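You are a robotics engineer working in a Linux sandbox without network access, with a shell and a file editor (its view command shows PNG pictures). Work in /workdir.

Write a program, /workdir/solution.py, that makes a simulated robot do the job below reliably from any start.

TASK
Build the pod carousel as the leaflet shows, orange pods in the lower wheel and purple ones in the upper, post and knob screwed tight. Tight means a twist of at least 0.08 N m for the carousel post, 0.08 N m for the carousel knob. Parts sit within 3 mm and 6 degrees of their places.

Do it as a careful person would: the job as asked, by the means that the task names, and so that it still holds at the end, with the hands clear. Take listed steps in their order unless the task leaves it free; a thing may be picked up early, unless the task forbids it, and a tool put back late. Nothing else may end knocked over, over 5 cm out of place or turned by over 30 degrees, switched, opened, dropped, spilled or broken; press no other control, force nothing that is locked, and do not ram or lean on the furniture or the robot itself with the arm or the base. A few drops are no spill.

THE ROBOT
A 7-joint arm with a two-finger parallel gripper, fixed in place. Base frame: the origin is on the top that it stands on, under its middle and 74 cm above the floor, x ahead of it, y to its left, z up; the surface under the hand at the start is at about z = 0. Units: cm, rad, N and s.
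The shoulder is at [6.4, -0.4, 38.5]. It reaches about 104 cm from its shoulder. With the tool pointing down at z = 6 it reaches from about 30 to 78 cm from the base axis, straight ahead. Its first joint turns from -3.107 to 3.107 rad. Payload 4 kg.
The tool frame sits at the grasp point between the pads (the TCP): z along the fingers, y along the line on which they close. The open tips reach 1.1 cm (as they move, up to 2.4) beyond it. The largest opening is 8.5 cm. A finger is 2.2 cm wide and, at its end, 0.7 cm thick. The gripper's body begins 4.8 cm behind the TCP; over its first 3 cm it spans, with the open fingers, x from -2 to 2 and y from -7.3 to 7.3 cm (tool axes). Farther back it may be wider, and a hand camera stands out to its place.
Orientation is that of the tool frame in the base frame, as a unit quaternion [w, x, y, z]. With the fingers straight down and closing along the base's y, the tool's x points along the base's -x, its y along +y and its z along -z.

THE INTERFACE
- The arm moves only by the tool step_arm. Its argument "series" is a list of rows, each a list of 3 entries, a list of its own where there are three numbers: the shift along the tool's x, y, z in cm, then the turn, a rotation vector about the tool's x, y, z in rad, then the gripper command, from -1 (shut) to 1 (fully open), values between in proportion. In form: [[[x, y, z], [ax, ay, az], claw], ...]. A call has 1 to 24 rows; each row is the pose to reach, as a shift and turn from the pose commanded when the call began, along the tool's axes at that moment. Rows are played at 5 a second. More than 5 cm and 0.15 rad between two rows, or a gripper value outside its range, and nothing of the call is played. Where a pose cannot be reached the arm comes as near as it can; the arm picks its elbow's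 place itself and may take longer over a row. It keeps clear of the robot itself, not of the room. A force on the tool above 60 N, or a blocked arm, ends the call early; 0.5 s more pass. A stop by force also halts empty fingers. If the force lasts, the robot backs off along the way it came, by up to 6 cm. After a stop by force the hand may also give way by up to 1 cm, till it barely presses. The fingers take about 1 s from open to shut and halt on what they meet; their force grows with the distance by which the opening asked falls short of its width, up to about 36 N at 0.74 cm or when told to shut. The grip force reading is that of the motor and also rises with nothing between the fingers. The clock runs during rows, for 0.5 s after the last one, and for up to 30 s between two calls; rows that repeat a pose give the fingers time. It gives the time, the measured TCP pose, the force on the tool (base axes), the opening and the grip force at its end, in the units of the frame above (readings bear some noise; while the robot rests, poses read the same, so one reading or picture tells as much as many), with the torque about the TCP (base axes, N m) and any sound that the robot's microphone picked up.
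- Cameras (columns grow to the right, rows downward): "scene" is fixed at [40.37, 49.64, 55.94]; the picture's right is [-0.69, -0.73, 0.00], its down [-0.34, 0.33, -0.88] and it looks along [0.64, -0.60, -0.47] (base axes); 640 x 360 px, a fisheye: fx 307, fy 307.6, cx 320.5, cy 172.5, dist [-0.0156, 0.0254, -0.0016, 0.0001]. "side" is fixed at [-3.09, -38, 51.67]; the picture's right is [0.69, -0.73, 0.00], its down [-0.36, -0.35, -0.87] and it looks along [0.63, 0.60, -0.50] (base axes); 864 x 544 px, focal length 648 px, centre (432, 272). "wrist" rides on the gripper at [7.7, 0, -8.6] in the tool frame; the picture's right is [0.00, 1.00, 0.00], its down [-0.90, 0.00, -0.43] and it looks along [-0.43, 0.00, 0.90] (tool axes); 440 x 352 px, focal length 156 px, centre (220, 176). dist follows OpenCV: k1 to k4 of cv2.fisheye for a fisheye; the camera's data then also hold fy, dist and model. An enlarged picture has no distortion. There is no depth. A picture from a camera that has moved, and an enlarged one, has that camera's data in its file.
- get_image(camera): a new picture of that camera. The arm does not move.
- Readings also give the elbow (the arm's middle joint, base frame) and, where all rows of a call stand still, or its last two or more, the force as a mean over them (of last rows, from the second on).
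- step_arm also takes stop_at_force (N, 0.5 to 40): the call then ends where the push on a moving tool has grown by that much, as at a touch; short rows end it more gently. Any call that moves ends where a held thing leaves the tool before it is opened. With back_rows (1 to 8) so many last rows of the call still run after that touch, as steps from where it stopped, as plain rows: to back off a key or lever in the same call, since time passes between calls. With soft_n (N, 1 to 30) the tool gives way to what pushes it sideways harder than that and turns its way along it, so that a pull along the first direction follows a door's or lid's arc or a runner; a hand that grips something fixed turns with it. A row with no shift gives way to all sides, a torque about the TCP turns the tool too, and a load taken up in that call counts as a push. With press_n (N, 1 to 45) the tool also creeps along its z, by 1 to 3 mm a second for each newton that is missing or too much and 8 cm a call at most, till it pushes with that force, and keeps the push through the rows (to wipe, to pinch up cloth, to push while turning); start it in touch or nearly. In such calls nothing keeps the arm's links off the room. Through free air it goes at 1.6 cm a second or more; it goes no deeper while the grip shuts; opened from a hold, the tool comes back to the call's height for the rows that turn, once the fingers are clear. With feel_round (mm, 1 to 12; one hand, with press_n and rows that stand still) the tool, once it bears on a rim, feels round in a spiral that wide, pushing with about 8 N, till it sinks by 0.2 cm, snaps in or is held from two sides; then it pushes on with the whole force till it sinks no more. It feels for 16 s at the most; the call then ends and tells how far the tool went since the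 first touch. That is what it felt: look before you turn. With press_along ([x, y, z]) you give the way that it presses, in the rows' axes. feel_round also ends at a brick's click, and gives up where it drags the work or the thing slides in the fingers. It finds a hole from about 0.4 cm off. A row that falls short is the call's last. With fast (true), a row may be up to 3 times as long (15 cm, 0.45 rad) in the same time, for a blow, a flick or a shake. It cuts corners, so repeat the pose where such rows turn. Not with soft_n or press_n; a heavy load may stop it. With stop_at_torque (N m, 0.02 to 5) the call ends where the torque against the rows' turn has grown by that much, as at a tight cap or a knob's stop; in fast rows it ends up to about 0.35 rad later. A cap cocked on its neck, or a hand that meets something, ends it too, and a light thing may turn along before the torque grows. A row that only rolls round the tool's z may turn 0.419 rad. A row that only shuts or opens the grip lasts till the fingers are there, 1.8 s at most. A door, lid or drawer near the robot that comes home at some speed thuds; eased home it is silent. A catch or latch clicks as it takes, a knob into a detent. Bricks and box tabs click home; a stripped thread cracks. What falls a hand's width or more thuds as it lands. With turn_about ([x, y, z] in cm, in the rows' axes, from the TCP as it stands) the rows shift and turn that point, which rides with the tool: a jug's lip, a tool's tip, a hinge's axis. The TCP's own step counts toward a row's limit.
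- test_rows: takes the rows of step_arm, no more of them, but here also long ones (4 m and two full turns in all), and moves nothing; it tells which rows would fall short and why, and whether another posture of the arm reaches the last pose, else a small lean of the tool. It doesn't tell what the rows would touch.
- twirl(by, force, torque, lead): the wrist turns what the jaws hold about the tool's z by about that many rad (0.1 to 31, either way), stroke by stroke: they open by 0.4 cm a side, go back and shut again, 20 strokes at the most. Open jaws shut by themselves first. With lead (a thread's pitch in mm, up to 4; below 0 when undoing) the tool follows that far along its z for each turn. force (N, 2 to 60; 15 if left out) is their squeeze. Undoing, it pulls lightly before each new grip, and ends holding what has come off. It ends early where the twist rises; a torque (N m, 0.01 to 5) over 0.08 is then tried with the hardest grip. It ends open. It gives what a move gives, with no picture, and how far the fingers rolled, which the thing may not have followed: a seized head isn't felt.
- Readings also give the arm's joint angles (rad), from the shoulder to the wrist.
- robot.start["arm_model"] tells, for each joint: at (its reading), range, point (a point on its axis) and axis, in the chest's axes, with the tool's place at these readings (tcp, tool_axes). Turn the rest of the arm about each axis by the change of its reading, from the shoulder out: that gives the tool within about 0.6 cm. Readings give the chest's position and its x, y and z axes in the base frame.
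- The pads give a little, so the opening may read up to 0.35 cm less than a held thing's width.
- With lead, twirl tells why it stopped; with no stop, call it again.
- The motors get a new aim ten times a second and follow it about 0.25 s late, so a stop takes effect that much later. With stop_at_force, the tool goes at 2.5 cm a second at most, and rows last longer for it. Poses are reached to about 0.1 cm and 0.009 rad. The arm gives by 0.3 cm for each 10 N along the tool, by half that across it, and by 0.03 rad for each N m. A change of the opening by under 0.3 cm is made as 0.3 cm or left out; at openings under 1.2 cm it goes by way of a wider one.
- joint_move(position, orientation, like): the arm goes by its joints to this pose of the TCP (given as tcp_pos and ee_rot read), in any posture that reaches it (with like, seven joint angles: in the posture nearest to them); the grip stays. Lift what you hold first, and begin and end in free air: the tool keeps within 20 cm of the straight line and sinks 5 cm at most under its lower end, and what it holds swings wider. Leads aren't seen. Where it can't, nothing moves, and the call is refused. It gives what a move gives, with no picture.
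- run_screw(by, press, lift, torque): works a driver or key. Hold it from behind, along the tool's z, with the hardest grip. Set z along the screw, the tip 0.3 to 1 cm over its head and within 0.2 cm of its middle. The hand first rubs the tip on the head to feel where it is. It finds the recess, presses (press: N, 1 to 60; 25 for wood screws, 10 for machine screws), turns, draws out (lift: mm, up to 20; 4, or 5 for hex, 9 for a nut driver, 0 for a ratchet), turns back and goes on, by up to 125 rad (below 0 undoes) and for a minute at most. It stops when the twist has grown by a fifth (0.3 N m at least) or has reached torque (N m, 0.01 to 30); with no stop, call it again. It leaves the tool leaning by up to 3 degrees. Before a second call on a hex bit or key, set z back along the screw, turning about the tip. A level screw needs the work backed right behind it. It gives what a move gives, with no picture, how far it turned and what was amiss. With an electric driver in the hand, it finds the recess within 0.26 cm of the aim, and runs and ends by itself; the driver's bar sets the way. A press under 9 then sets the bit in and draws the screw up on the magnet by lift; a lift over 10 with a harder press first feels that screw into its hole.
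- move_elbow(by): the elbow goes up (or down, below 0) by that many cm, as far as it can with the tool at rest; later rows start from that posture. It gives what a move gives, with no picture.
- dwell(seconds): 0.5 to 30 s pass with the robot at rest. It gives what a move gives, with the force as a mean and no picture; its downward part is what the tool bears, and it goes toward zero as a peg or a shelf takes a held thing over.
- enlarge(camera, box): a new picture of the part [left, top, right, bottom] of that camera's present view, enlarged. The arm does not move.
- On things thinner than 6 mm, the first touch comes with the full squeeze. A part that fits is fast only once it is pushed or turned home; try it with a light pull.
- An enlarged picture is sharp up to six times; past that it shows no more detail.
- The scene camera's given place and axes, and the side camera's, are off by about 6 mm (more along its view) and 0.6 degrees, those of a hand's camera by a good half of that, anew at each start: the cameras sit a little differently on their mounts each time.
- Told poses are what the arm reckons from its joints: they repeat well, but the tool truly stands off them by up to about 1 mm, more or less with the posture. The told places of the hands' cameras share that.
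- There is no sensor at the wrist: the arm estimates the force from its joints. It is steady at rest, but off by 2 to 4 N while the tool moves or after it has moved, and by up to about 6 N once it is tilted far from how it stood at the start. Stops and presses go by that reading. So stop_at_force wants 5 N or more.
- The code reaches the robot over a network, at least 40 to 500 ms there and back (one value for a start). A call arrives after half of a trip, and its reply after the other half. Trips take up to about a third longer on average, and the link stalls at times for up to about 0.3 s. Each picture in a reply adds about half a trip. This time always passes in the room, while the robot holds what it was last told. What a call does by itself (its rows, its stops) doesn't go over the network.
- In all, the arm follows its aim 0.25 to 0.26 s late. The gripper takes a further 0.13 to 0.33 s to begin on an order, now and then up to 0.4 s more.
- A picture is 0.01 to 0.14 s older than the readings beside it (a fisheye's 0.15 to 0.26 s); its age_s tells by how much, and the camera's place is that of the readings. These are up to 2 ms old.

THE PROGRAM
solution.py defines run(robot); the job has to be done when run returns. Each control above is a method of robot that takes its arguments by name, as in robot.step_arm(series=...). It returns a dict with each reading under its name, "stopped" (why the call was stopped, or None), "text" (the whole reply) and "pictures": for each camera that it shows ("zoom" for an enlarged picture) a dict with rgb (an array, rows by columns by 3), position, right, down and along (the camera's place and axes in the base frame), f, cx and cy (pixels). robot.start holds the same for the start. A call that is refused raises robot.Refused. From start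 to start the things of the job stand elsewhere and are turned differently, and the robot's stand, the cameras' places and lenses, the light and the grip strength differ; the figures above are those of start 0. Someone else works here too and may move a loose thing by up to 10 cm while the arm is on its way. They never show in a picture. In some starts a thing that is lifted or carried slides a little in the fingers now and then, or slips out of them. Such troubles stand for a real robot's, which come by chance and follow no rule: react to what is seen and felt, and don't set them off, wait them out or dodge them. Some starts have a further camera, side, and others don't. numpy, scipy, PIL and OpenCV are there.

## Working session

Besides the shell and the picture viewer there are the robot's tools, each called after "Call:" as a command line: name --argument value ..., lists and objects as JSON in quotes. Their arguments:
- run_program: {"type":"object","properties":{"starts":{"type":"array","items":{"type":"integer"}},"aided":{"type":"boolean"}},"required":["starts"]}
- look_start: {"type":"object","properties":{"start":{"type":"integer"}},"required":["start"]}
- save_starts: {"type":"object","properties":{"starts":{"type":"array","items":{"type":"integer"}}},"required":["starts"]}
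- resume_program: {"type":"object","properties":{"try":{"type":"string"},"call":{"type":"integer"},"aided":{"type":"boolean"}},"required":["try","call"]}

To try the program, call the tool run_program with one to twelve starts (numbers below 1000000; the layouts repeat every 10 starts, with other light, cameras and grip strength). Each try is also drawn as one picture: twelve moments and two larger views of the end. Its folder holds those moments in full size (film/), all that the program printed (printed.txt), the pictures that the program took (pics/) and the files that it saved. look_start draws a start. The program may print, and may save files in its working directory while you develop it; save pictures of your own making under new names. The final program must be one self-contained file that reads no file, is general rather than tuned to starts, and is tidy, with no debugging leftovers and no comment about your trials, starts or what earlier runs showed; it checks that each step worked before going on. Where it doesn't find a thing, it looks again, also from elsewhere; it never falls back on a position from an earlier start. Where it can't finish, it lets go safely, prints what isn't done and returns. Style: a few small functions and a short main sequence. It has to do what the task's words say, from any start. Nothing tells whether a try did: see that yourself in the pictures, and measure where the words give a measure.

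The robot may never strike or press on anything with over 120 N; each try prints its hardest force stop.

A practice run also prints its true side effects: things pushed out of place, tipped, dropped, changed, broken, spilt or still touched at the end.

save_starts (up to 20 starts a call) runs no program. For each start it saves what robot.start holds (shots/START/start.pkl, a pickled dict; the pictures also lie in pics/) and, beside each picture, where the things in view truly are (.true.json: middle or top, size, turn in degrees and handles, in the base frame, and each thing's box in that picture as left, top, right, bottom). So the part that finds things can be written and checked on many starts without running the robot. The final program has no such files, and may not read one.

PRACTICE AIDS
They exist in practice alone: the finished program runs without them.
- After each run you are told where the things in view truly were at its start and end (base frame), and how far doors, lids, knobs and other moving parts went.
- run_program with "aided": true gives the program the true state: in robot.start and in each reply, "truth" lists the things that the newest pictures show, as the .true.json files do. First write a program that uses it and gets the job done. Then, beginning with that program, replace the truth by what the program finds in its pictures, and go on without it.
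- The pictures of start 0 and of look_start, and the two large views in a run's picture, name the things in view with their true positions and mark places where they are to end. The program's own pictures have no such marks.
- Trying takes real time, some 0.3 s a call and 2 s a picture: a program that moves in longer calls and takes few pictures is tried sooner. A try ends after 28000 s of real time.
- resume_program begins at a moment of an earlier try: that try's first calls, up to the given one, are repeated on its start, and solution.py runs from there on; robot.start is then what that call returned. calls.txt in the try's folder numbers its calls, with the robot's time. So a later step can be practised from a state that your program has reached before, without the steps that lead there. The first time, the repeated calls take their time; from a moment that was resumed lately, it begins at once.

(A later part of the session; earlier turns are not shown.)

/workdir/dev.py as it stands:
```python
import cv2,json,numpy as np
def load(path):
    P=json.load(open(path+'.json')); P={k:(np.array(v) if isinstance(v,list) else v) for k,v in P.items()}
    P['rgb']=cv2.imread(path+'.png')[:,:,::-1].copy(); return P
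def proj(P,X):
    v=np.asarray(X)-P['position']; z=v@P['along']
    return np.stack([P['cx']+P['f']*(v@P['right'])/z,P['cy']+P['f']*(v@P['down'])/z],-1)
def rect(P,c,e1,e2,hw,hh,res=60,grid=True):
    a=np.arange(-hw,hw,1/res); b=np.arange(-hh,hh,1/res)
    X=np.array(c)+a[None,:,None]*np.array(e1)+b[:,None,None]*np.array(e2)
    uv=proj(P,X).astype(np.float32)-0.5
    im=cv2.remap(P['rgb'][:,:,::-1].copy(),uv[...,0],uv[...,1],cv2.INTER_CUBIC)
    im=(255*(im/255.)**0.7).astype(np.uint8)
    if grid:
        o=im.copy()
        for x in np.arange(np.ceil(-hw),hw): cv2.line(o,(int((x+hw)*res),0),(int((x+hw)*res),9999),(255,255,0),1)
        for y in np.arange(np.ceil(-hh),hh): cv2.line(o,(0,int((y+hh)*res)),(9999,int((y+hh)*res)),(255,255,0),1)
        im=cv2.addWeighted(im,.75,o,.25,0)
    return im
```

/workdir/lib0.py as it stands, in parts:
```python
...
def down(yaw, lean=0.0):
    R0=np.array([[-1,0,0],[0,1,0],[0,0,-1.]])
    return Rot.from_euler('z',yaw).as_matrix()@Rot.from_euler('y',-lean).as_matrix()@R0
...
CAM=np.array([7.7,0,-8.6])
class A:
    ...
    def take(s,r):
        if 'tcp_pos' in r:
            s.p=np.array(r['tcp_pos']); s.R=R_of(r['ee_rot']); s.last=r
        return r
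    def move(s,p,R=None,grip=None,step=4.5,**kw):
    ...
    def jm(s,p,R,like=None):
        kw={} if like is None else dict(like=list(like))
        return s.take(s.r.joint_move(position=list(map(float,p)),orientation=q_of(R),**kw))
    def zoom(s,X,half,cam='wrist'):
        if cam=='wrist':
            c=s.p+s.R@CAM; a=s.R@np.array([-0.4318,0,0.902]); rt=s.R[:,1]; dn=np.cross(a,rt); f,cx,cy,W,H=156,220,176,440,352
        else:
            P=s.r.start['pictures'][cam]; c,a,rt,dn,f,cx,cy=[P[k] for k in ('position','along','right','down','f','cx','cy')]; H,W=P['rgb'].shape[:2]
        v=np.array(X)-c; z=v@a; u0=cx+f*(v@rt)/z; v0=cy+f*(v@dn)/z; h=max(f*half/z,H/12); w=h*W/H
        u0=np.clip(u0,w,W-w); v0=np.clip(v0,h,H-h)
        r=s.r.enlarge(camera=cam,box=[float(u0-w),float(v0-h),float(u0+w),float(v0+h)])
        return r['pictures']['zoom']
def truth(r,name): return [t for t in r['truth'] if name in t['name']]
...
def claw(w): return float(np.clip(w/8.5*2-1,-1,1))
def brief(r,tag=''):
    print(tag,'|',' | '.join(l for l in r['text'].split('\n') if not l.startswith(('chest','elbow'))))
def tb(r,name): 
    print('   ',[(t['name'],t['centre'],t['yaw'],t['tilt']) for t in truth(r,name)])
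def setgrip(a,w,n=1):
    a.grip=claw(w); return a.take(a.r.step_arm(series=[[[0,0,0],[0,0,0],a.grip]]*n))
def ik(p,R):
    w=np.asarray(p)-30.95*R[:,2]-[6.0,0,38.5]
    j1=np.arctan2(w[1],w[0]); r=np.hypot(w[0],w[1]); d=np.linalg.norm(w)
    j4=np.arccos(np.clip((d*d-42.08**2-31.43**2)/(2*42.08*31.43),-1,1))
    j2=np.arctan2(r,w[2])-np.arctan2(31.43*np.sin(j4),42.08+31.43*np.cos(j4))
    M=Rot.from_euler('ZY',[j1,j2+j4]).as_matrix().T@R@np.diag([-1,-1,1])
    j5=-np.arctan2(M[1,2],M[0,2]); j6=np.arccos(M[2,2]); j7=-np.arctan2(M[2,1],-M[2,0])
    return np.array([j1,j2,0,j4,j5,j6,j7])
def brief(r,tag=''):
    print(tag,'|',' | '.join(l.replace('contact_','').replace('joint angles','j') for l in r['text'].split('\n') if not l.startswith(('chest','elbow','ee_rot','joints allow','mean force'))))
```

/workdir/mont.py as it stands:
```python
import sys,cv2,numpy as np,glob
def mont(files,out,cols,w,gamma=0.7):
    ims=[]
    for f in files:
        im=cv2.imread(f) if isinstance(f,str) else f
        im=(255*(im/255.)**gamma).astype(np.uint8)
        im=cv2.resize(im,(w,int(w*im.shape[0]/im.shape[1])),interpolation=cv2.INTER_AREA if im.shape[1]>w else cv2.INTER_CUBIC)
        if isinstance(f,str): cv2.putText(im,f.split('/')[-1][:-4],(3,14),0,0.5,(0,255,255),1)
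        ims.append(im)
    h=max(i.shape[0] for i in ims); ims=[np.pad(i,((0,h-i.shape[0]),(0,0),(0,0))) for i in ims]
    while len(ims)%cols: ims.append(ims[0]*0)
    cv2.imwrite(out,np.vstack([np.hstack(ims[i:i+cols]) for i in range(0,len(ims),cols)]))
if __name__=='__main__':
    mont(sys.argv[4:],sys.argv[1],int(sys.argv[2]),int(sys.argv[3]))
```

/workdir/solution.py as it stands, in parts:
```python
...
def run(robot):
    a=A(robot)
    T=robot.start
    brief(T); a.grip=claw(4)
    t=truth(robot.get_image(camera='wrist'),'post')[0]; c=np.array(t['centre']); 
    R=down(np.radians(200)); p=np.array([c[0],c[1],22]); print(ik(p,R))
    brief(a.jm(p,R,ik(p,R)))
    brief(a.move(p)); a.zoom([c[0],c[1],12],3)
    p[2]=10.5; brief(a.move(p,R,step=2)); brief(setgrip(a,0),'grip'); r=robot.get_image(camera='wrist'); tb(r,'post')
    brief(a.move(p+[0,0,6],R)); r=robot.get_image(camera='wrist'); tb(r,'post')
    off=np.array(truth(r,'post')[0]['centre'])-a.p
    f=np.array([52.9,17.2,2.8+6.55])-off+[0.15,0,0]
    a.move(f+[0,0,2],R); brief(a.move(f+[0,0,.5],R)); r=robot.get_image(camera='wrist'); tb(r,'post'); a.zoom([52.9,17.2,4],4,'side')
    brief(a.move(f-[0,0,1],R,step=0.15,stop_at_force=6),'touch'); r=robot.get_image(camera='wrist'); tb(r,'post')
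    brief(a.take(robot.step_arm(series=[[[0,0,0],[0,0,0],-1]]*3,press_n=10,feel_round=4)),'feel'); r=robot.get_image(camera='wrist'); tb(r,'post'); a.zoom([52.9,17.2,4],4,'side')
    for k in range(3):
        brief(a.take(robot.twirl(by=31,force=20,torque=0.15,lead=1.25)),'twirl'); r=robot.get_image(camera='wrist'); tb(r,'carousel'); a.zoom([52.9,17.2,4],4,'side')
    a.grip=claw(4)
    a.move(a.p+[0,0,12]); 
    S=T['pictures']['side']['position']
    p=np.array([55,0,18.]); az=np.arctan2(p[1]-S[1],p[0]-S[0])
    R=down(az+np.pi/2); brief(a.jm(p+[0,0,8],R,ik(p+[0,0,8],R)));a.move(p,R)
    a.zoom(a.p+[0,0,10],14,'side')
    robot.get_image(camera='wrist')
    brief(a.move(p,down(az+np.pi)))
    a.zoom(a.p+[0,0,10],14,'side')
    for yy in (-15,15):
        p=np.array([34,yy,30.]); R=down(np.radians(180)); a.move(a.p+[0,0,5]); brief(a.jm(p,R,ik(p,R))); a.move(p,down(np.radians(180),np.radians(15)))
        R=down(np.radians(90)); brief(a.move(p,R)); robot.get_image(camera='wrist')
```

```bash
cd /workdir; sed -i "s/P=s.r.start\['pictures'\]\[cam\];/P=s.__dict__.get('side') or s.r.get_image(camera=cam)['pictures'][cam]; s.side=P;/" lib0.py solution.py; sed -i "s/S=T\['pictures'\]\['side'\]\['position'\]/S=a.side['position']/" solution.py
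```

```text
(no output)
```

Call:
resume_program --try "runs/004_start0" --call 40 --aided true

```text
start 0: the program ran to its end; ended at 265 s after 45 calls; force stops 0; side effects: none; picture: runs/006_start0/film.png
truly, at the start (base frame, cm): carousel foot middle [52.9, 17.2, 1.4], turned -134.0 degrees; brass bearing middle [62.6, 43.4, 0.6], turned 23.0 degrees; spacer sleeve middle [55.5, -16.4, 2.2], turned 103.0 degrees; pod wheel middle [74.3, 18.4, 1.2], turned -90.0 degrees; hazelnut coffee pod middle [86.8, 36.0, 2.2], turned 4.0 degrees; hazelnut coffee pod middle [74.7, 50.1, 2.2], turned 119.0 degrees; hazelnut coffee pod middle [67.1, 37.2, 2.2], turned -85.0 degrees; hazelnut coffee pod middle [50.5, 35.8, 2.2], turned 111.0 degrees; pod wheel middle [58.0, 2.1, 1.2], turned -90.0 degrees; espresso coffee pod middle [35.3, 1.3, 2.2], turned -113.0 degrees; espresso coffee pod middle [48.5, -12.1, 2.2], turned -151.0 degrees; espresso coffee pod middle [25.0, 25.5, 2.2], turned -85.0 degrees; espresso coffee pod middle [30.3, -9.3, 2.2], turned 129.0 degrees; carousel post middle [35.7, 19.5, 1.1], turned -82.0 degrees; carousel knob middle [61.6, 27.5, 1.5], turned -74.0 degrees
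truly, at the end (base frame, cm): carousel foot middle [51.8, 17.0, 1.4], turned -143.0 degrees; brass bearing middle [62.6, 43.4, 0.6], turned 23.0 degrees; spacer sleeve middle [55.5, -16.4, 2.2], turned 103.0 degrees; pod wheel middle [74.3, 18.4, 1.2], turned -90.0 degrees; hazelnut coffee pod middle [86.8, 36.0, 2.2], turned 4.0 degrees; hazelnut coffee pod middle [74.7, 50.1, 2.2], turned 119.0 degrees; hazelnut coffee pod middle [67.1, 37.2, 2.2], turned -85.0 degrees; hazelnut coffee pod middle [50.5, 35.8, 2.2], turned 111.0 degrees; pod wheel middle [58.0, 2.1, 1.2], turned -90.0 degrees; espresso coffee pod middle [35.3, 1.3, 2.2], turned -113.0 degrees; espresso coffee pod middle [48.5, -12.1, 2.2], turned -151.0 degrees; espresso coffee pod middle [25.0, 25.5, 2.2], turned -85.0 degrees; espresso coffee pod middle [30.3, -9.3, 2.2], turned 129.0 degrees; carousel post middle [51.8, 17.0, 8.4], turned 100.0 degrees; carousel knob middle [61.6, 27.5, 1.5], turned -74.0 degrees; thumb nut middle [18.4, -11.3, 0.7], turned 45.0 degrees
_force: 0.1 | j: [0.859, 0.922, 0.822, 1.738, -0.86, 0.862, -2.81] | fingers rolled: 16.057 | strokes: 6
    [('carousel foot', [51.9, 17.1, 1.4], -140.0, 0), ('carousel post', [51.9, 17.1, 8.5], -100.0, 0), ('carousel knob', [61.6, 27.5, 1.5], -74.0, 78), ('carousel leaflet', [79.6, -3.2, 13.3], -135.0, 0)]
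twirl | time: 221.5 | tcp_pos: [51.97, 17.2, 12.05] | force: [-0.6, 1.3, -1.2] | torque: [-0.16, -0.14, -0.1] | opening: 2.21 | finger_force: 0.1 | j: [0.71, 0.852, 0.562, 1.709, -0.6, 0.763, -1.864] | fingers rolled: 8.954 | strokes: 5 | stopped: the twist at the wrist rose to the torque asked for
    [('carousel foot', [51.8, 17.0, 1.4], -142.0, 0), ('carousel post', [51.8, 17.0, 8.4], 101.0, 0), ('carousel knob', [61.6, 27.5, 1.5], -74.0, 78), ('carousel leaflet', [79.6, -3.2, 13.3], -135.0, 0)]
twirl | time: 234.2 | tcp_pos: [51.99, 17.22, 12.05] | force: [0.2, 0.3, 0.5] | torque: [0.0, 0.02, -0.05] | opening: 2.21 | finger_force: 0.1 | j: [0.716, 0.855, 0.574, 1.705, -0.613, 0.771, -1.904] | fingers rolled: 0.035 | strokes: 2 | stopped: the twist at the wrist rose to the torque asked for
    [('carousel foot', [51.8, 17.0, 1.4], -143.0, 0), ('carousel post', [51.8, 17.0, 8.4], 100.0, 0), ('carousel knob', [61.6, 27.5, 1.5], -74.0, 78), ('carousel leaflet', [79.6, -3.2, 13.3], -135.0, 0)]
 | time: 240.9 | tcp_pos: [55.02, -0.01, 26.02] | force: [0.3, 0.2, -0.9] | torque: [0.0, 0.02, -0.01] | opening: 4.01 | finger_force: 0.1 | j: [0.002, 0.567, 0.005, 1.576, -0.002, 1.0, -0.988]
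 | time: 246.4 | tcp_pos: [54.94, -0.02, 18.02] | force: [-0.5, -1.4, -1.5] | torque: [0.3, -0.01, -0.06] | opening: 4.01 | finger_force: 0.1 | j: [-0.267, 0.733, -0.421, 1.656, 0.377, 0.831, 0.262]
 | time: 250.5 | tcp_pos: [33.91, -14.97, 30.0] | force: [0.3, 0.8, -0.4] | torque: [-0.03, 0.03, -0.13] | opening: 4.01 | finger_force: 0.1 | j: [-0.489, 0.157, 0.007, 2.066, 0.0, 0.915, 0.492]
 | time: 254.9 | tcp_pos: [33.99, -14.92, 29.95] | force: [-1.2, -0.4, -0.4] | torque: [0.04, -0.18, -0.16] | opening: 4.01 | finger_force: 0.0 | j: [-0.253, 0.164, 0.281, 2.065, -0.059, 0.929, -1.012]
 | time: 259.6 | tcp_pos: [34.0, 15.07, 30.0] | force: [-0.3, 0.6, -0.1] | torque: [-0.1, 0.03, 0.01] | opening: 4.01 | finger_force: 0.0 | j: [0.459, 0.164, -0.035, 2.056, 0.009, 0.923, -0.497]
 | time: 264.2 | tcp_pos: [33.93, 14.99, 29.9] | force: [0.9, 0.6, -0.8] | torque: [-0.05, 0.12, -0.13] | opening: 4.01 | finger_force: 0.1 | j: [0.665, 0.162, 0.204, 2.066, -0.042, 0.923, -2.009]
```

```bash
cd /workdir; grep -A40 touch runs/006_start0/printed.txt | head -7 | cut -c1-520; cd runs/006_start0/pics; ls *.png | tr '\n' ' '; cd /workdir; python3 -c "
from dev import *
import glob
Z=sorted(glob.glob('runs/006_start0/pics/*zoom.png'))
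P=load(Z[-2][:-4]); S=P['position']; p=np.array([55,0,18.]); az=np.arctan2(p[1]-S[1],p[0]-S[0]); e=np.array([np.sin(az),-np.cos(az),0])
a=rect(P,p+[0,0,10],e,[0,0,-1],11,14,30)
b=rect(load(Z[-1][:-4]),p+[0,0,10],e,[0,0,-1],11,14,30)
W=sorted(glob.glob('runs/006_start0/pics/*wrist.png'))
c=cv2.resize(cv2.imread(W[-1]),(525,420)); d=cv2.resize(cv2.imread(W[-2]),(525,420))
cv2.imwrite('tmp/a.png',np.hstack([a,b,np.vstack([c,d])]))
from mont import mont
mont(Z[:5]+W[3:4],'tmp/b.png',3,500)
"
```

```text
touch | time: 84.3 | tcp_pos: [52.85, 17.15, 12.8] | force: [0.2, -0.1, 0.1] | torque: [0.06, 0.18, 0.01] | opening: 1.39 | finger_force: 35.6 | j: [0.342, 0.794, -0.01, 1.658, 0.009, 0.693, -0.007] | stopped in row 8: the force on the tool changed by as much as was asked; the commanded pose now lies on the row's line, as far along as the tool got
    [('carousel post', [52.9, 17.2, 8.9], 108.0, 0)]
feel | time: 102.0 | tcp_pos: [51.86, 17.11, 12.51] | force: [1.5, -5.8, 6.8] | torque: [0.06, -0.08, -0.08] | opening: 1.36 | finger_force: 35.9 | j: [0.358, 0.778, 0.0, 1.712, 0.012, 0.641, -0.033] | the tool went since the first touch: [-0.99, -0.05, -0.29]
    [('carousel post', [51.9, 17.1, 8.9], 101.0, 0)]
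twirl | time: 166.0 | tcp_pos: [51.95, 17.13, 12.26] | force: [-0.3, -0.5, -0.2] | torque: [0.12, -0.11, 0.01] | opening: 2.21 | finger_force: 0.1 | j: [0.859, 0.922, 0.822, 1.738, -0.86, 0.862, -2.81] | fingers rolled: 16.057 | strokes: 6
    [('carousel foot', [51.9, 17.1, 1.4], -140.0, 0), ('carousel post', [51.9, 17.1, 8.5], -100.0, 0), ('carousel knob', [61.6, 27.5, 1.5], -74.0, 78), ('carousel leaflet', [79.6, -3.2, 13.3], -135.0, 0)]
twirl | time: 221.5 | tcp_pos: [51.97, 17.2, 12.05] | force: [-0.6, 1.3, -1.2] | torque: [-0.16, -0.14, -0.1] | opening: 2.21 | finger_force: 0.1 | j: [0.71, 0.852, 0.562, 1.709, -0.6, 0.763, -1.864] | fingers rolled: 8.954 | strokes: 5 | stopped: the twist at the wrist rose to the torque asked for
052_wrist.png 053_wrist.png 057_zoom.png 061_wrist.png 063_wrist.png 067_wrist.png 068_side.png 069_zoom.png 071_wrist.png 074_wrist.png 075_zoom.png 078_wrist.png 079_zoom.png 082_wrist.png 083_zoom.png 086_wrist.png 087_zoom.png 091_zoom.png 092_wrist.png 094_zoom.png 100_wrist.png 106_wrist.png 
```

View /workdir/tmp/a.png

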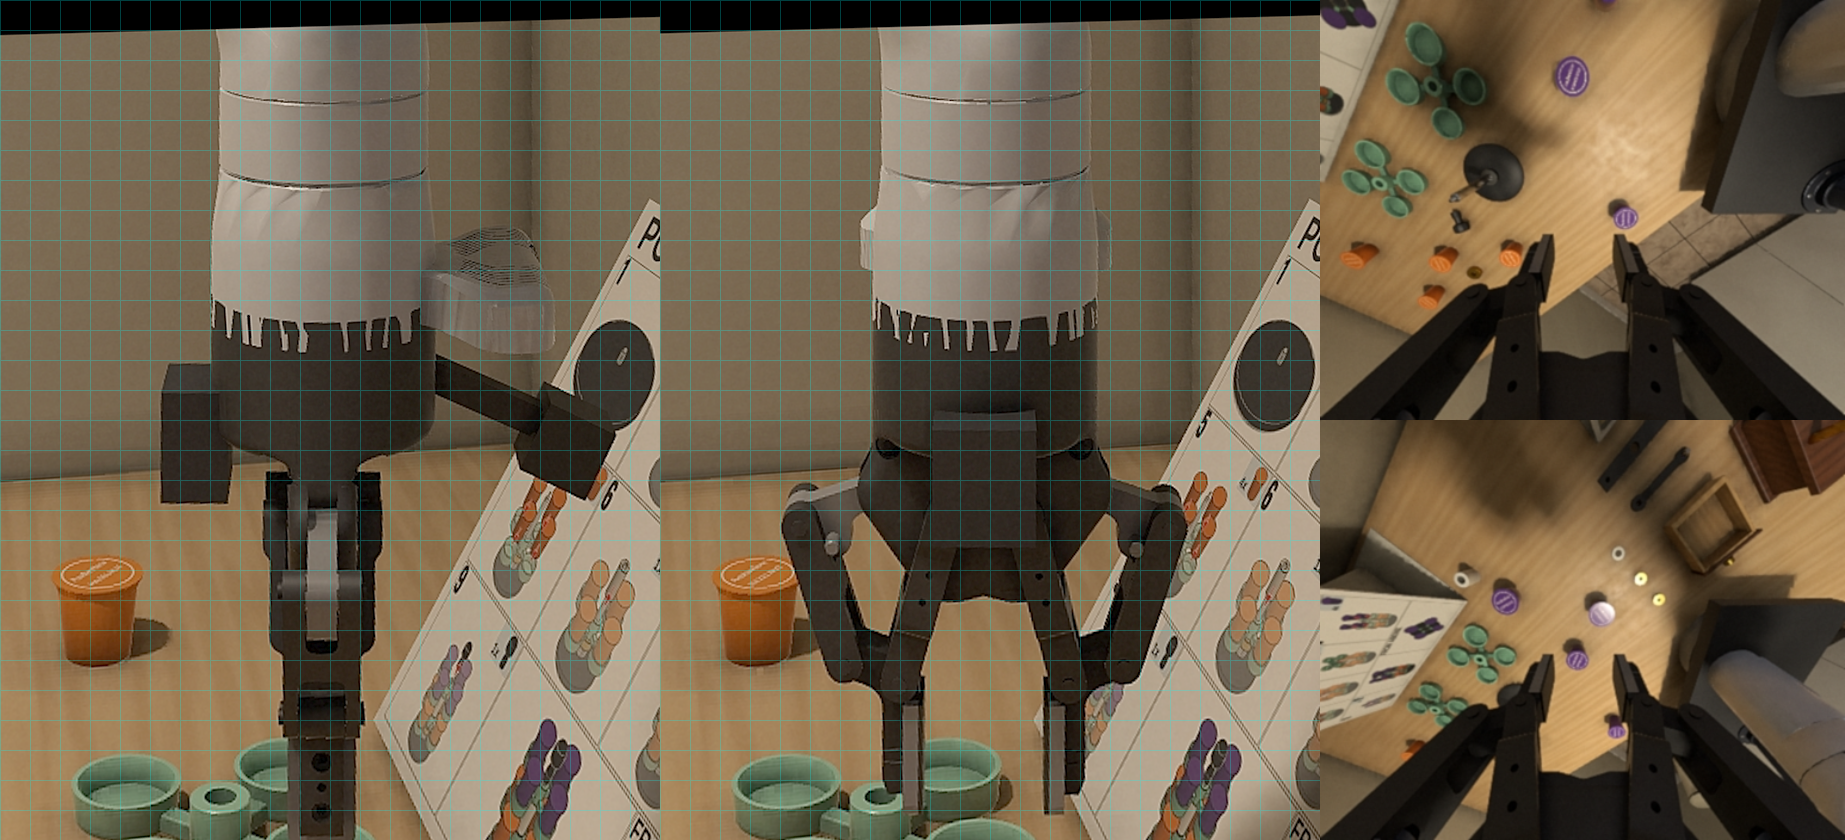

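View /workdir/tmp/b.png

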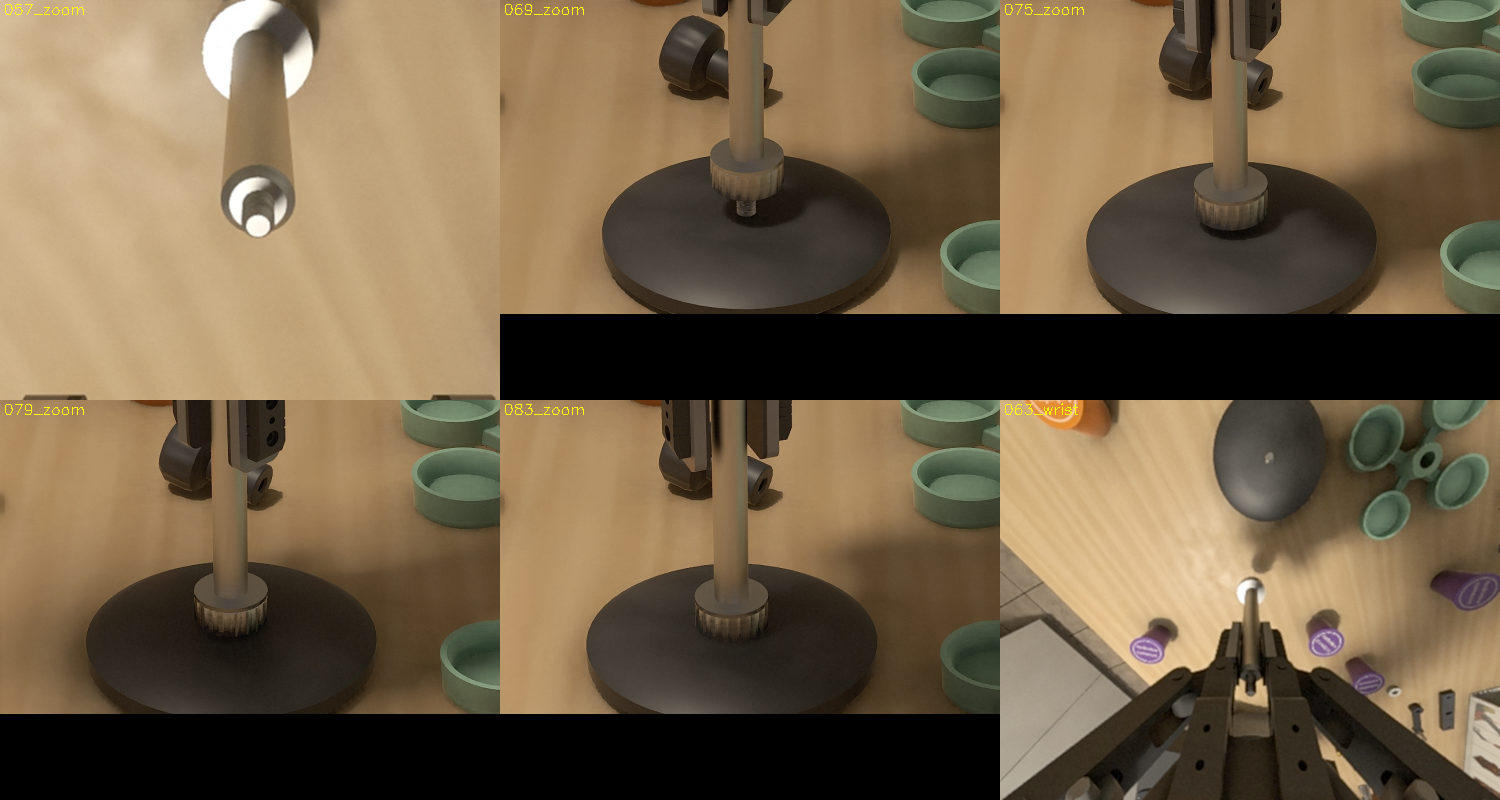

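```bash
cd /workdir; cat lib0.py > solution.py; cat >> solution.py <<'EOF'
def run(robot):
    a=A(robot); a.take(robot.dwell(seconds=0.5)); a.grip=claw(4)
    def z(n=1,**kw): return a.take(robot.step_arm(series=[[[0,0,0],[0,0,0],a.grip]]*n,**kw))
    R=down(np.radians(200),np.radians(-25)); p=np.array([45,0,22.])
    a.jm(p,R,ik(p,R))
    def e(tag): print(tag,np.round(a.p-p,2),np.round(Rot.from_matrix(a.R@R.T).as_rotvec(),3),a.last['time'])
    e('jm'); z(); e('z'); z(3); e('z'); a.take(robot.dwell(seconds=2)); e('dw')
    cmd=p.copy()
    for d,kw in (([0,0,-5],{}),([0,0,5],{}),([4,0,0],{}),([0,4,0],{}),([0,.05,0],{}),([0,.05,0],{}),([0,-.05,0],{}),([0,-.1,0],{}),([.1,0,0],{}),([-.1,0,0],{}),([-.2,0,0],{}),([0,0,-2],dict(stop_at_force=6)),([0,0,-2],dict(stop_at_force=6)),([0,0,-4],dict(stop_at_force=6))):
        p=p+d
        a.take(robot.step_arm(series=[[(R.T@np.array(d)).tolist(),[0,0,0],a.grip]],**kw)); e(str(d)); z(2); e('     z')
    t=truth(robot.get_image(camera='wrist'),'post')[0]; c=np.array(t['centre']); 
    R=down(np.radians(200)); p=np.array([c[0],c[1],22]); a.move([a.p[0],a.p[1],22]); a.move(p,R); p[2]=12.1; a.move(p,R); a.move(p,R)
    brief(setgrip(a,0),'grip'); brief(z(3))
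    def turn(by,n,**kw):
        r=a.take(robot.step_arm(series=[[[0,0,0],[0,0,by*k/n],a.grip] for k in range(1,n+1)],**kw)); brief(r,'turn %s'%kw); print(np.degrees(np.arctan2(a.R[1,1],a.R[0,1]))); tb(robot.get_image(camera='wrist'),'carousel')
    turn(0.3,10)
    turn(0.3,10,press_n=15,stop_at_torque=0.25)
    turn(0.3,10,press_n=15)
    turn(0.3,10,press_n=30)
EOF
```

```text
(no output)
```

Call:
resume_program --try "runs/006_start0" --call 85 --aided true

```text
start 0: the program ran to its end; ended at 346 s after 48 calls; force stops 0; side effects: car post is still touched; picture: runs/007_start0/film.png
truly, at the start (base frame, cm): carousel foot middle [52.9, 17.2, 1.4], turned -134.0 degrees; brass bearing middle [62.6, 43.4, 0.6], turned 23.0 degrees; spacer sleeve middle [55.5, -16.4, 2.2], turned 103.0 degrees; pod wheel middle [74.3, 18.4, 1.2], turned -90.0 degrees; hazelnut coffee pod middle [86.8, 36.0, 2.2], turned 4.0 degrees; hazelnut coffee pod middle [74.7, 50.1, 2.2], turned 119.0 degrees; hazelnut coffee pod middle [67.1, 37.2, 2.2], turned -85.0 degrees; hazelnut coffee pod middle [50.5, 35.8, 2.2], turned 111.0 degrees; pod wheel middle [58.0, 2.1, 1.2], turned -90.0 degrees; espresso coffee pod middle [35.3, 1.3, 2.2], turned -113.0 degrees; espresso coffee pod middle [48.5, -12.1, 2.2], turned -151.0 degrees; espresso coffee pod middle [25.0, 25.5, 2.2], turned -85.0 degrees; espresso coffee pod middle [30.3, -9.3, 2.2], turned 129.0 degrees; carousel post middle [35.7, 19.5, 1.1], turned -82.0 degrees; carousel knob middle [61.6, 27.5, 1.5], turned -74.0 degrees
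truly, at the end (base frame, cm): carousel foot middle [51.8, 17.1, 1.4], turned -145.0 degrees; brass bearing middle [62.6, 43.4, 0.6], turned 23.0 degrees; spacer sleeve middle [55.5, -16.4, 2.2], turned 103.0 degrees; pod wheel middle [74.3, 18.4, 1.2], turned -90.0 degrees; hazelnut coffee pod middle [86.8, 36.0, 2.2], turned 4.0 degrees; hazelnut coffee pod middle [74.7, 50.1, 2.2], turned 119.0 degrees; hazelnut coffee pod middle [67.1, 37.2, 2.2], turned -85.0 degrees; hazelnut coffee pod middle [50.5, 35.8, 2.2], turned 111.0 degrees; pod wheel middle [58.0, 2.1, 1.2], turned -90.0 degrees; espresso coffee pod middle [35.3, 1.3, 2.2], turned -113.0 degrees; espresso coffee pod middle [48.5, -12.1, 2.2], turned -151.0 degrees; espresso coffee pod middle [25.0, 25.5, 2.2], turned -85.0 degrees; espresso coffee pod middle [30.3, -9.3, 2.2], turned 129.0 degrees; carousel post middle [51.8, 17.1, 8.4], turned 98.0 degrees; carousel knob middle [61.6, 27.5, 1.5], turned -74.0 degrees; carousel leaflet middle [79.6, -3.2, 13.3], turned -135.0 degrees
 0.001  0.001 -0.003] 313.0
     z [0.05 0.04 0.03] [ 0.001  0.001 -0.003] 314.2
[0, 0, -2] [-0.03 -0.01  0.04] [ 0.001  0.001 -0.003] 315.9
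     z [-0.03  0.    0.05] [ 0.001  0.001 -0.003] 317.1
[0, 0, -4] [0.03 0.06 0.02] [ 0.001  0.001 -0.003] 319.6
     z [0.04 0.04 0.03] [ 0.001  0.001 -0.003] 320.9
grip | time: 331.1 | tcp_pos: [51.83, 16.97, 12.11] | force: [0.2, -1.3, -1.5] | torque: [-0.01, -0.09, -0.11] | opening: 1.36 | finger_force: 36.1 | j: [-0.112, 0.974, -0.805, 1.677, -2.267, -0.895, 2.429]
 | time: 332.5 | tcp_pos: [51.83, 16.97, 12.11] | force: [0.5, -1.8, -1.4] | torque: [-0.02, -0.08, -0.1] | opening: 1.36 | finger_force: 35.9 | j: [-0.112, 0.974, -0.805, 1.677, -2.265, -0.895, 2.429]
turn {} | time: 335.4 | tcp_pos: [51.83, 16.99, 12.11] | force: [0.1, -2.0, -1.3] | torque: [0.13, -0.17, -0.03] | opening: 1.39 | finger_force: 35.6 | j: [-0.086, 0.948, -0.747, 1.682, -2.318, -0.859, 2.173]
-86.67740645767088
    [('carousel foot', [51.7, 17.0, 1.4], -144.0, 0), ('carousel post', [51.7, 17.0, 8.4], 99.0, 0), ('carousel knob', [61.6, 27.5, 1.5], -74.0, 78), ('carousel leaflet', [79.6, -3.2, 13.3], -135.0, 0)]
turn {'press_n': 15, 'stop_at_torque': 0.25} | time: 338.8 | tcp_pos: [51.93, 16.91, 11.93] | force: [-2.7, -3.2, 12.9] | torque: [0.07, 0.2, 0.02] | opening: 1.39 | finger_force: 36.1 | j: [-0.056, 0.927, -0.684, 1.684, -2.372, -0.819, 1.916]
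-103.78120788668012
    [('carousel foot', [51.7, 17.0, 1.4], -144.0, 0), ('carousel post', [51.7, 17.0, 8.4], 99.0, 0), ('carousel knob', [61.6, 27.5, 1.5], -74.0, 78), ('carousel leaflet', [79.6, -3.2, 13.3], -135.0, 0)]
turn {'press_n': 15} | time: 342.1 | tcp_pos: [51.98, 16.84, 11.73] | force: [-1.9, -3.6, 12.0] | torque: [-0.19, 0.06, 0.09] | opening: 1.39 | finger_force: 35.9 | j: [-0.021, 0.908, -0.618, 1.686, -2.431, -0.785, 1.66]
-121.10418708301084
    [('carousel foot', [51.7, 17.0, 1.4], -144.0, 0), ('carousel post', [51.7, 17.0, 8.4], 99.0, 0), ('carousel knob', [61.6, 27.5, 1.5], -74.0, 78), ('carousel leaflet', [79.6, -3.2, 13.3], -135.0, 0)]
turn {'press_n': 30} | time: 345.5 | tcp_pos: [51.99, 16.87, 10.1] | force: [-8.1, -4.9, 29.3] | torque: [-0.18, 0.1, 0.49] | opening: 1.36 | finger_force: 35.7 | j: [0.023, 0.916, -0.538, 1.693, -2.475, -0.723, 1.407]
-137.64582635251622
    [('carousel foot', [51.8, 17.1, 1.4], -145.0, 0), ('carousel post', [51.8, 17.1, 8.4], 98.0, 0), ('carousel knob', [61.6, 27.5, 1.5], -74.0, 78), ('carousel leaflet', [79.6, -3.2, 13.3], -135.0, 0)]
```

```bash
cd /workdir; tail -3 runs/006_start0/calls.txt; cat $(ls -d runs/* | tail -1)/printed.txt | cut -c1-420 | sed 's/| j: \[[^]]*\]//; s/, (.carousel knob.*//'
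```

```text
83 261.0 s step_arm
84 264.2 s step_arm
85 264.6 s get_image
jm [-0.01 -0.02  0.01] [ 0.006 -0.001 -0.002] 277.8
z [ 0.   -0.01  0.02] [ 0.006 -0.001 -0.002] 278.9
z [-0.01 -0.01  0.01] [ 0.006 -0.001 -0.002] 280.3
dw [-0.01 -0.01  0.01] [ 0.006 -0.001 -0.002] 283.2
[0, 0, -5] [0.   0.02 0.03] [ 0.007  0.001 -0.001] 285.6
     z [ 0.   -0.01  0.03] [ 0.006 -0.001 -0.002] 286.8
[0, 0, 5] [0.   0.03 0.04] [-0.001  0.002 -0.003] 289.4
     z [-0.01  0.06  0.02] [ 0.001  0.003 -0.003] 290.7
[4, 0, 0] [0.01 0.03 0.  ] [ 0.003  0.005 -0.002] 291.8
     z [-0.01  0.02  0.  ] [ 0.001  0.003 -0.003] 293.0
[0, 4, 0] [0.   0.03 0.03] [-0.     0.002 -0.005] 294.1
     z [-0.01  0.03  0.02] [ 0.001  0.001 -0.003] 295.3
[0, 0.05, 0] [-0.01 -0.02  0.02] [ 0.001  0.001 -0.003] 296.4
     z [-0.01 -0.02  0.02] [ 0.001  0.001 -0.003] 297.7
[0, 0.05, 0] [ 0.01  0.03 -0.01] [ 0.002  0.001 -0.005] 298.7
     z [0.01 0.03 0.  ] [ 0.001  0.001 -0.003] 299.9
[0, -0.05, 0] [0.01 0.08 0.  ] [ 0.001  0.001 -0.003] 301.0
     z [0.01 0.08 0.  ] [ 0.001  0.001 -0.003] 302.2
[0, -0.1, 0] [0.02 0.04 0.02] [ 0.001  0.001 -0.003] 303.3
     z [0.02 0.04 0.02] [ 0.001  0.001 -0.003] 304.5
[0.1, 0, 0] [ 0.   -0.03  0.02] [ 0.001  0.001 -0.003] 305.5
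     z [0.06 0.05 0.  ] [ 0.001  0.001 -0.003] 306.8
[-0.1, 0, 0] [0.02 0.05 0.02] [ 0.001  0.001 -0.003] 307.8
     z [0.03 0.05 0.02] [ 0.001  0.001 -0.003] 309.0
[-0.2, 0, 0] [ 0.02  0.02 -0.01] [ 0.001  0.001 -0.003] 310.1
     z [ 0.03  0.02 -0.01] [ 0.001  0.001 -0.003] 311.4
[0, 0, -2] [0.05 0.04 0.01] [ 0.001  0.001 -0.003] 313.0
     z [0.05 0.04 0.03] [ 0.001  0.001 -0.003] 314.2
[0, 0, -2] [-0.03 -0.01  0.04] [ 0.001  0.001 -0.003] 315.9
     z [-0.03  0.    0.05] [ 0.001  0.001 -0.003] 317.1
[0, 0, -4] [0.03 0.06 0.02] [ 0.001  0.001 -0.003] 319.6
     z [0.04 0.04 0.03] [ 0.001  0.001 -0.003] 320.9
grip | time: 331.1 | tcp_pos: [51.83, 16.97, 12.11] | force: [0.2, -1.3, -1.5] | torque: [-0.01, -0.09, -0.11] | opening: 1.36 | finger_force: 36.1 
 | time: 332.5 | tcp_pos: [51.83, 16.97, 12.11] | force: [0.5, -1.8, -1.4] | torque: [-0.02, -0.08, -0.1] | opening: 1.36 | finger_force: 35.9 
turn {} | time: 335.4 | tcp_pos: [51.83, 16.99, 12.11] | force: [0.1, -2.0, -1.3] | torque: [0.13, -0.17, -0.03] | opening: 1.39 | finger_force: 35.6 
-86.67740645767088
    [('carousel foot', [51.7, 17.0, 1.4], -144.0, 0), ('carousel post', [51.7, 17.0, 8.4], 99.0, 0)
turn {'press_n': 15, 'stop_at_torque': 0.25} | time: 338.8 | tcp_pos: [51.93, 16.91, 11.93] | force: [-2.7, -3.2, 12.9] | torque: [0.07, 0.2, 0.02] | opening: 1.39 | finger_force: 36.1 
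-103.78120788668012
    [('carousel foot', [51.7, 17.0, 1.4], -144.0, 0), ('carousel post', [51.7, 17.0, 8.4], 99.0, 0)
turn {'press_n': 15} | time: 342.1 | tcp_pos: [51.98, 16.84, 11.73] | force: [-1.9, -3.6, 12.0] | torque: [-0.19, 0.06, 0.09] | opening: 1.39 | finger_force: 35.9 
-121.10418708301084
    [('carousel foot', [51.7, 17.0, 1.4], -144.0, 0), ('carousel post', [51.7, 17.0, 8.4], 99.0, 0)
turn {'press_n': 30} | time: 345.5 | tcp_pos: [51.99, 16.87, 10.1] | force: [-8.1, -4.9, 29.3] | torque: [-0.18, 0.1, 0.49] | opening: 1.36 | finger_force: 35.7 
-137.64582635251622
    [('carousel foot', [51.8, 17.1, 1.4], -145.0, 0), ('carousel post', [51.8, 17.1, 8.4], 98.0, 0)
```

```bash
cd /workdir; df -h . | tail -1; cat lib0.py > solution.py; cat >> solution.py <<'EOF'
import pickle
def ori(yaw,lean=0): return down(yaw+np.pi,-lean)
def run(robot):
    a=A(robot); log=[]; T={}
    def rec(r,tag):
        for t in r['truth']: T[(t['name'],tuple(t['centre']))]=t
        log.append(dict(tag=tag,p=a.p,R=a.R,opening=a.last['opening'],truth=r['truth'],pic=list(r['pictures'].values())[0]))
        return r
    for t in robot.start['truth']: T[(t['name'],tuple(t['centre']))]=t
    a.move([a.p[0],a.p[1],38]); az=np.arctan2(a.p[1],a.p[0]-6)
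    R=ori(az); a.jm(a.p,R,ik(a.p,R)); rec(robot.get_image(camera='wrist'),'first')
    f=np.array([t for t in T.values() if 'foot' in t['name']][0]['centre']); az=np.arctan2(f[1],f[0]-6)
    for y in (-144,-72,0,72,144):
        R=ori(az+np.radians(y)); p=np.array([f[0],f[1],38.]); a.jm(p,R,ik(p,R))
        rec(robot.enlarge(camera='wrist',box=[0,24,220,200]),'L'); rec(robot.enlarge(camera='wrist',box=[220,24,440,200]),'R')
    def zoom(X,half,tag):
        c=a.p+a.R@CAM; al=a.R@np.array([-0.4318,0,0.902]); rt=a.R[:,1]; dn=np.cross(al,rt)
        v=np.array(X)-c; z=v@al; u0=220+156*(v@rt)/z; v0=176+156*(v@dn)/z; h=min(176,max(156*half/z,352/12)); w=h*1.25
        u0=np.clip(u0,w,440-w); v0=np.clip(v0,h,352-h)
        rec(robot.enlarge(camera='wrist',box=[float(u0-w),float(v0-h),float(u0+w),float(v0+h)]),tag)
    zoom(f,7.5,'foot')
    for y,l,h in ((120,0,14),(40,20,22),(-40,0,14),(-120,20,14)):
        R=ori(az+np.radians(y),np.radians(l)); p=np.array([f[0],f[1],h]); a.jm(p,R,ik(p,R)); zoom(f,7.5,'foot')
    for name,half in (('post',8),('knob',4),('bearing',4),('sleeve',4),('wheel',9)):
        ts=[t for t in T.values() if name in t['name']]
        if not ts: continue
        c=np.array(ts[0]['centre']); az=np.arctan2(c[1],c[0]-6); r=np.hypot(c[1],c[0]-6)
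        R=ori(az+(0.5 if r<65 else 0),np.radians(40 if r>72 else 0 if r>30 else -25))
        a.move([a.p[0],a.p[1],33]); p=np.array([c[0],c[1],33.]); a.jm(p,R,ik(p,R))
        p[2]=16 if r>30 else 24
        a.move(p,R); rec(robot.get_image(camera='wrist'),'wide '+name); zoom(c,half,name)
    pickle.dump(log,open('log.pkl','wb'))
EOF
```

```text
/dev/vda        252G  1.5G   80G   2% /
```

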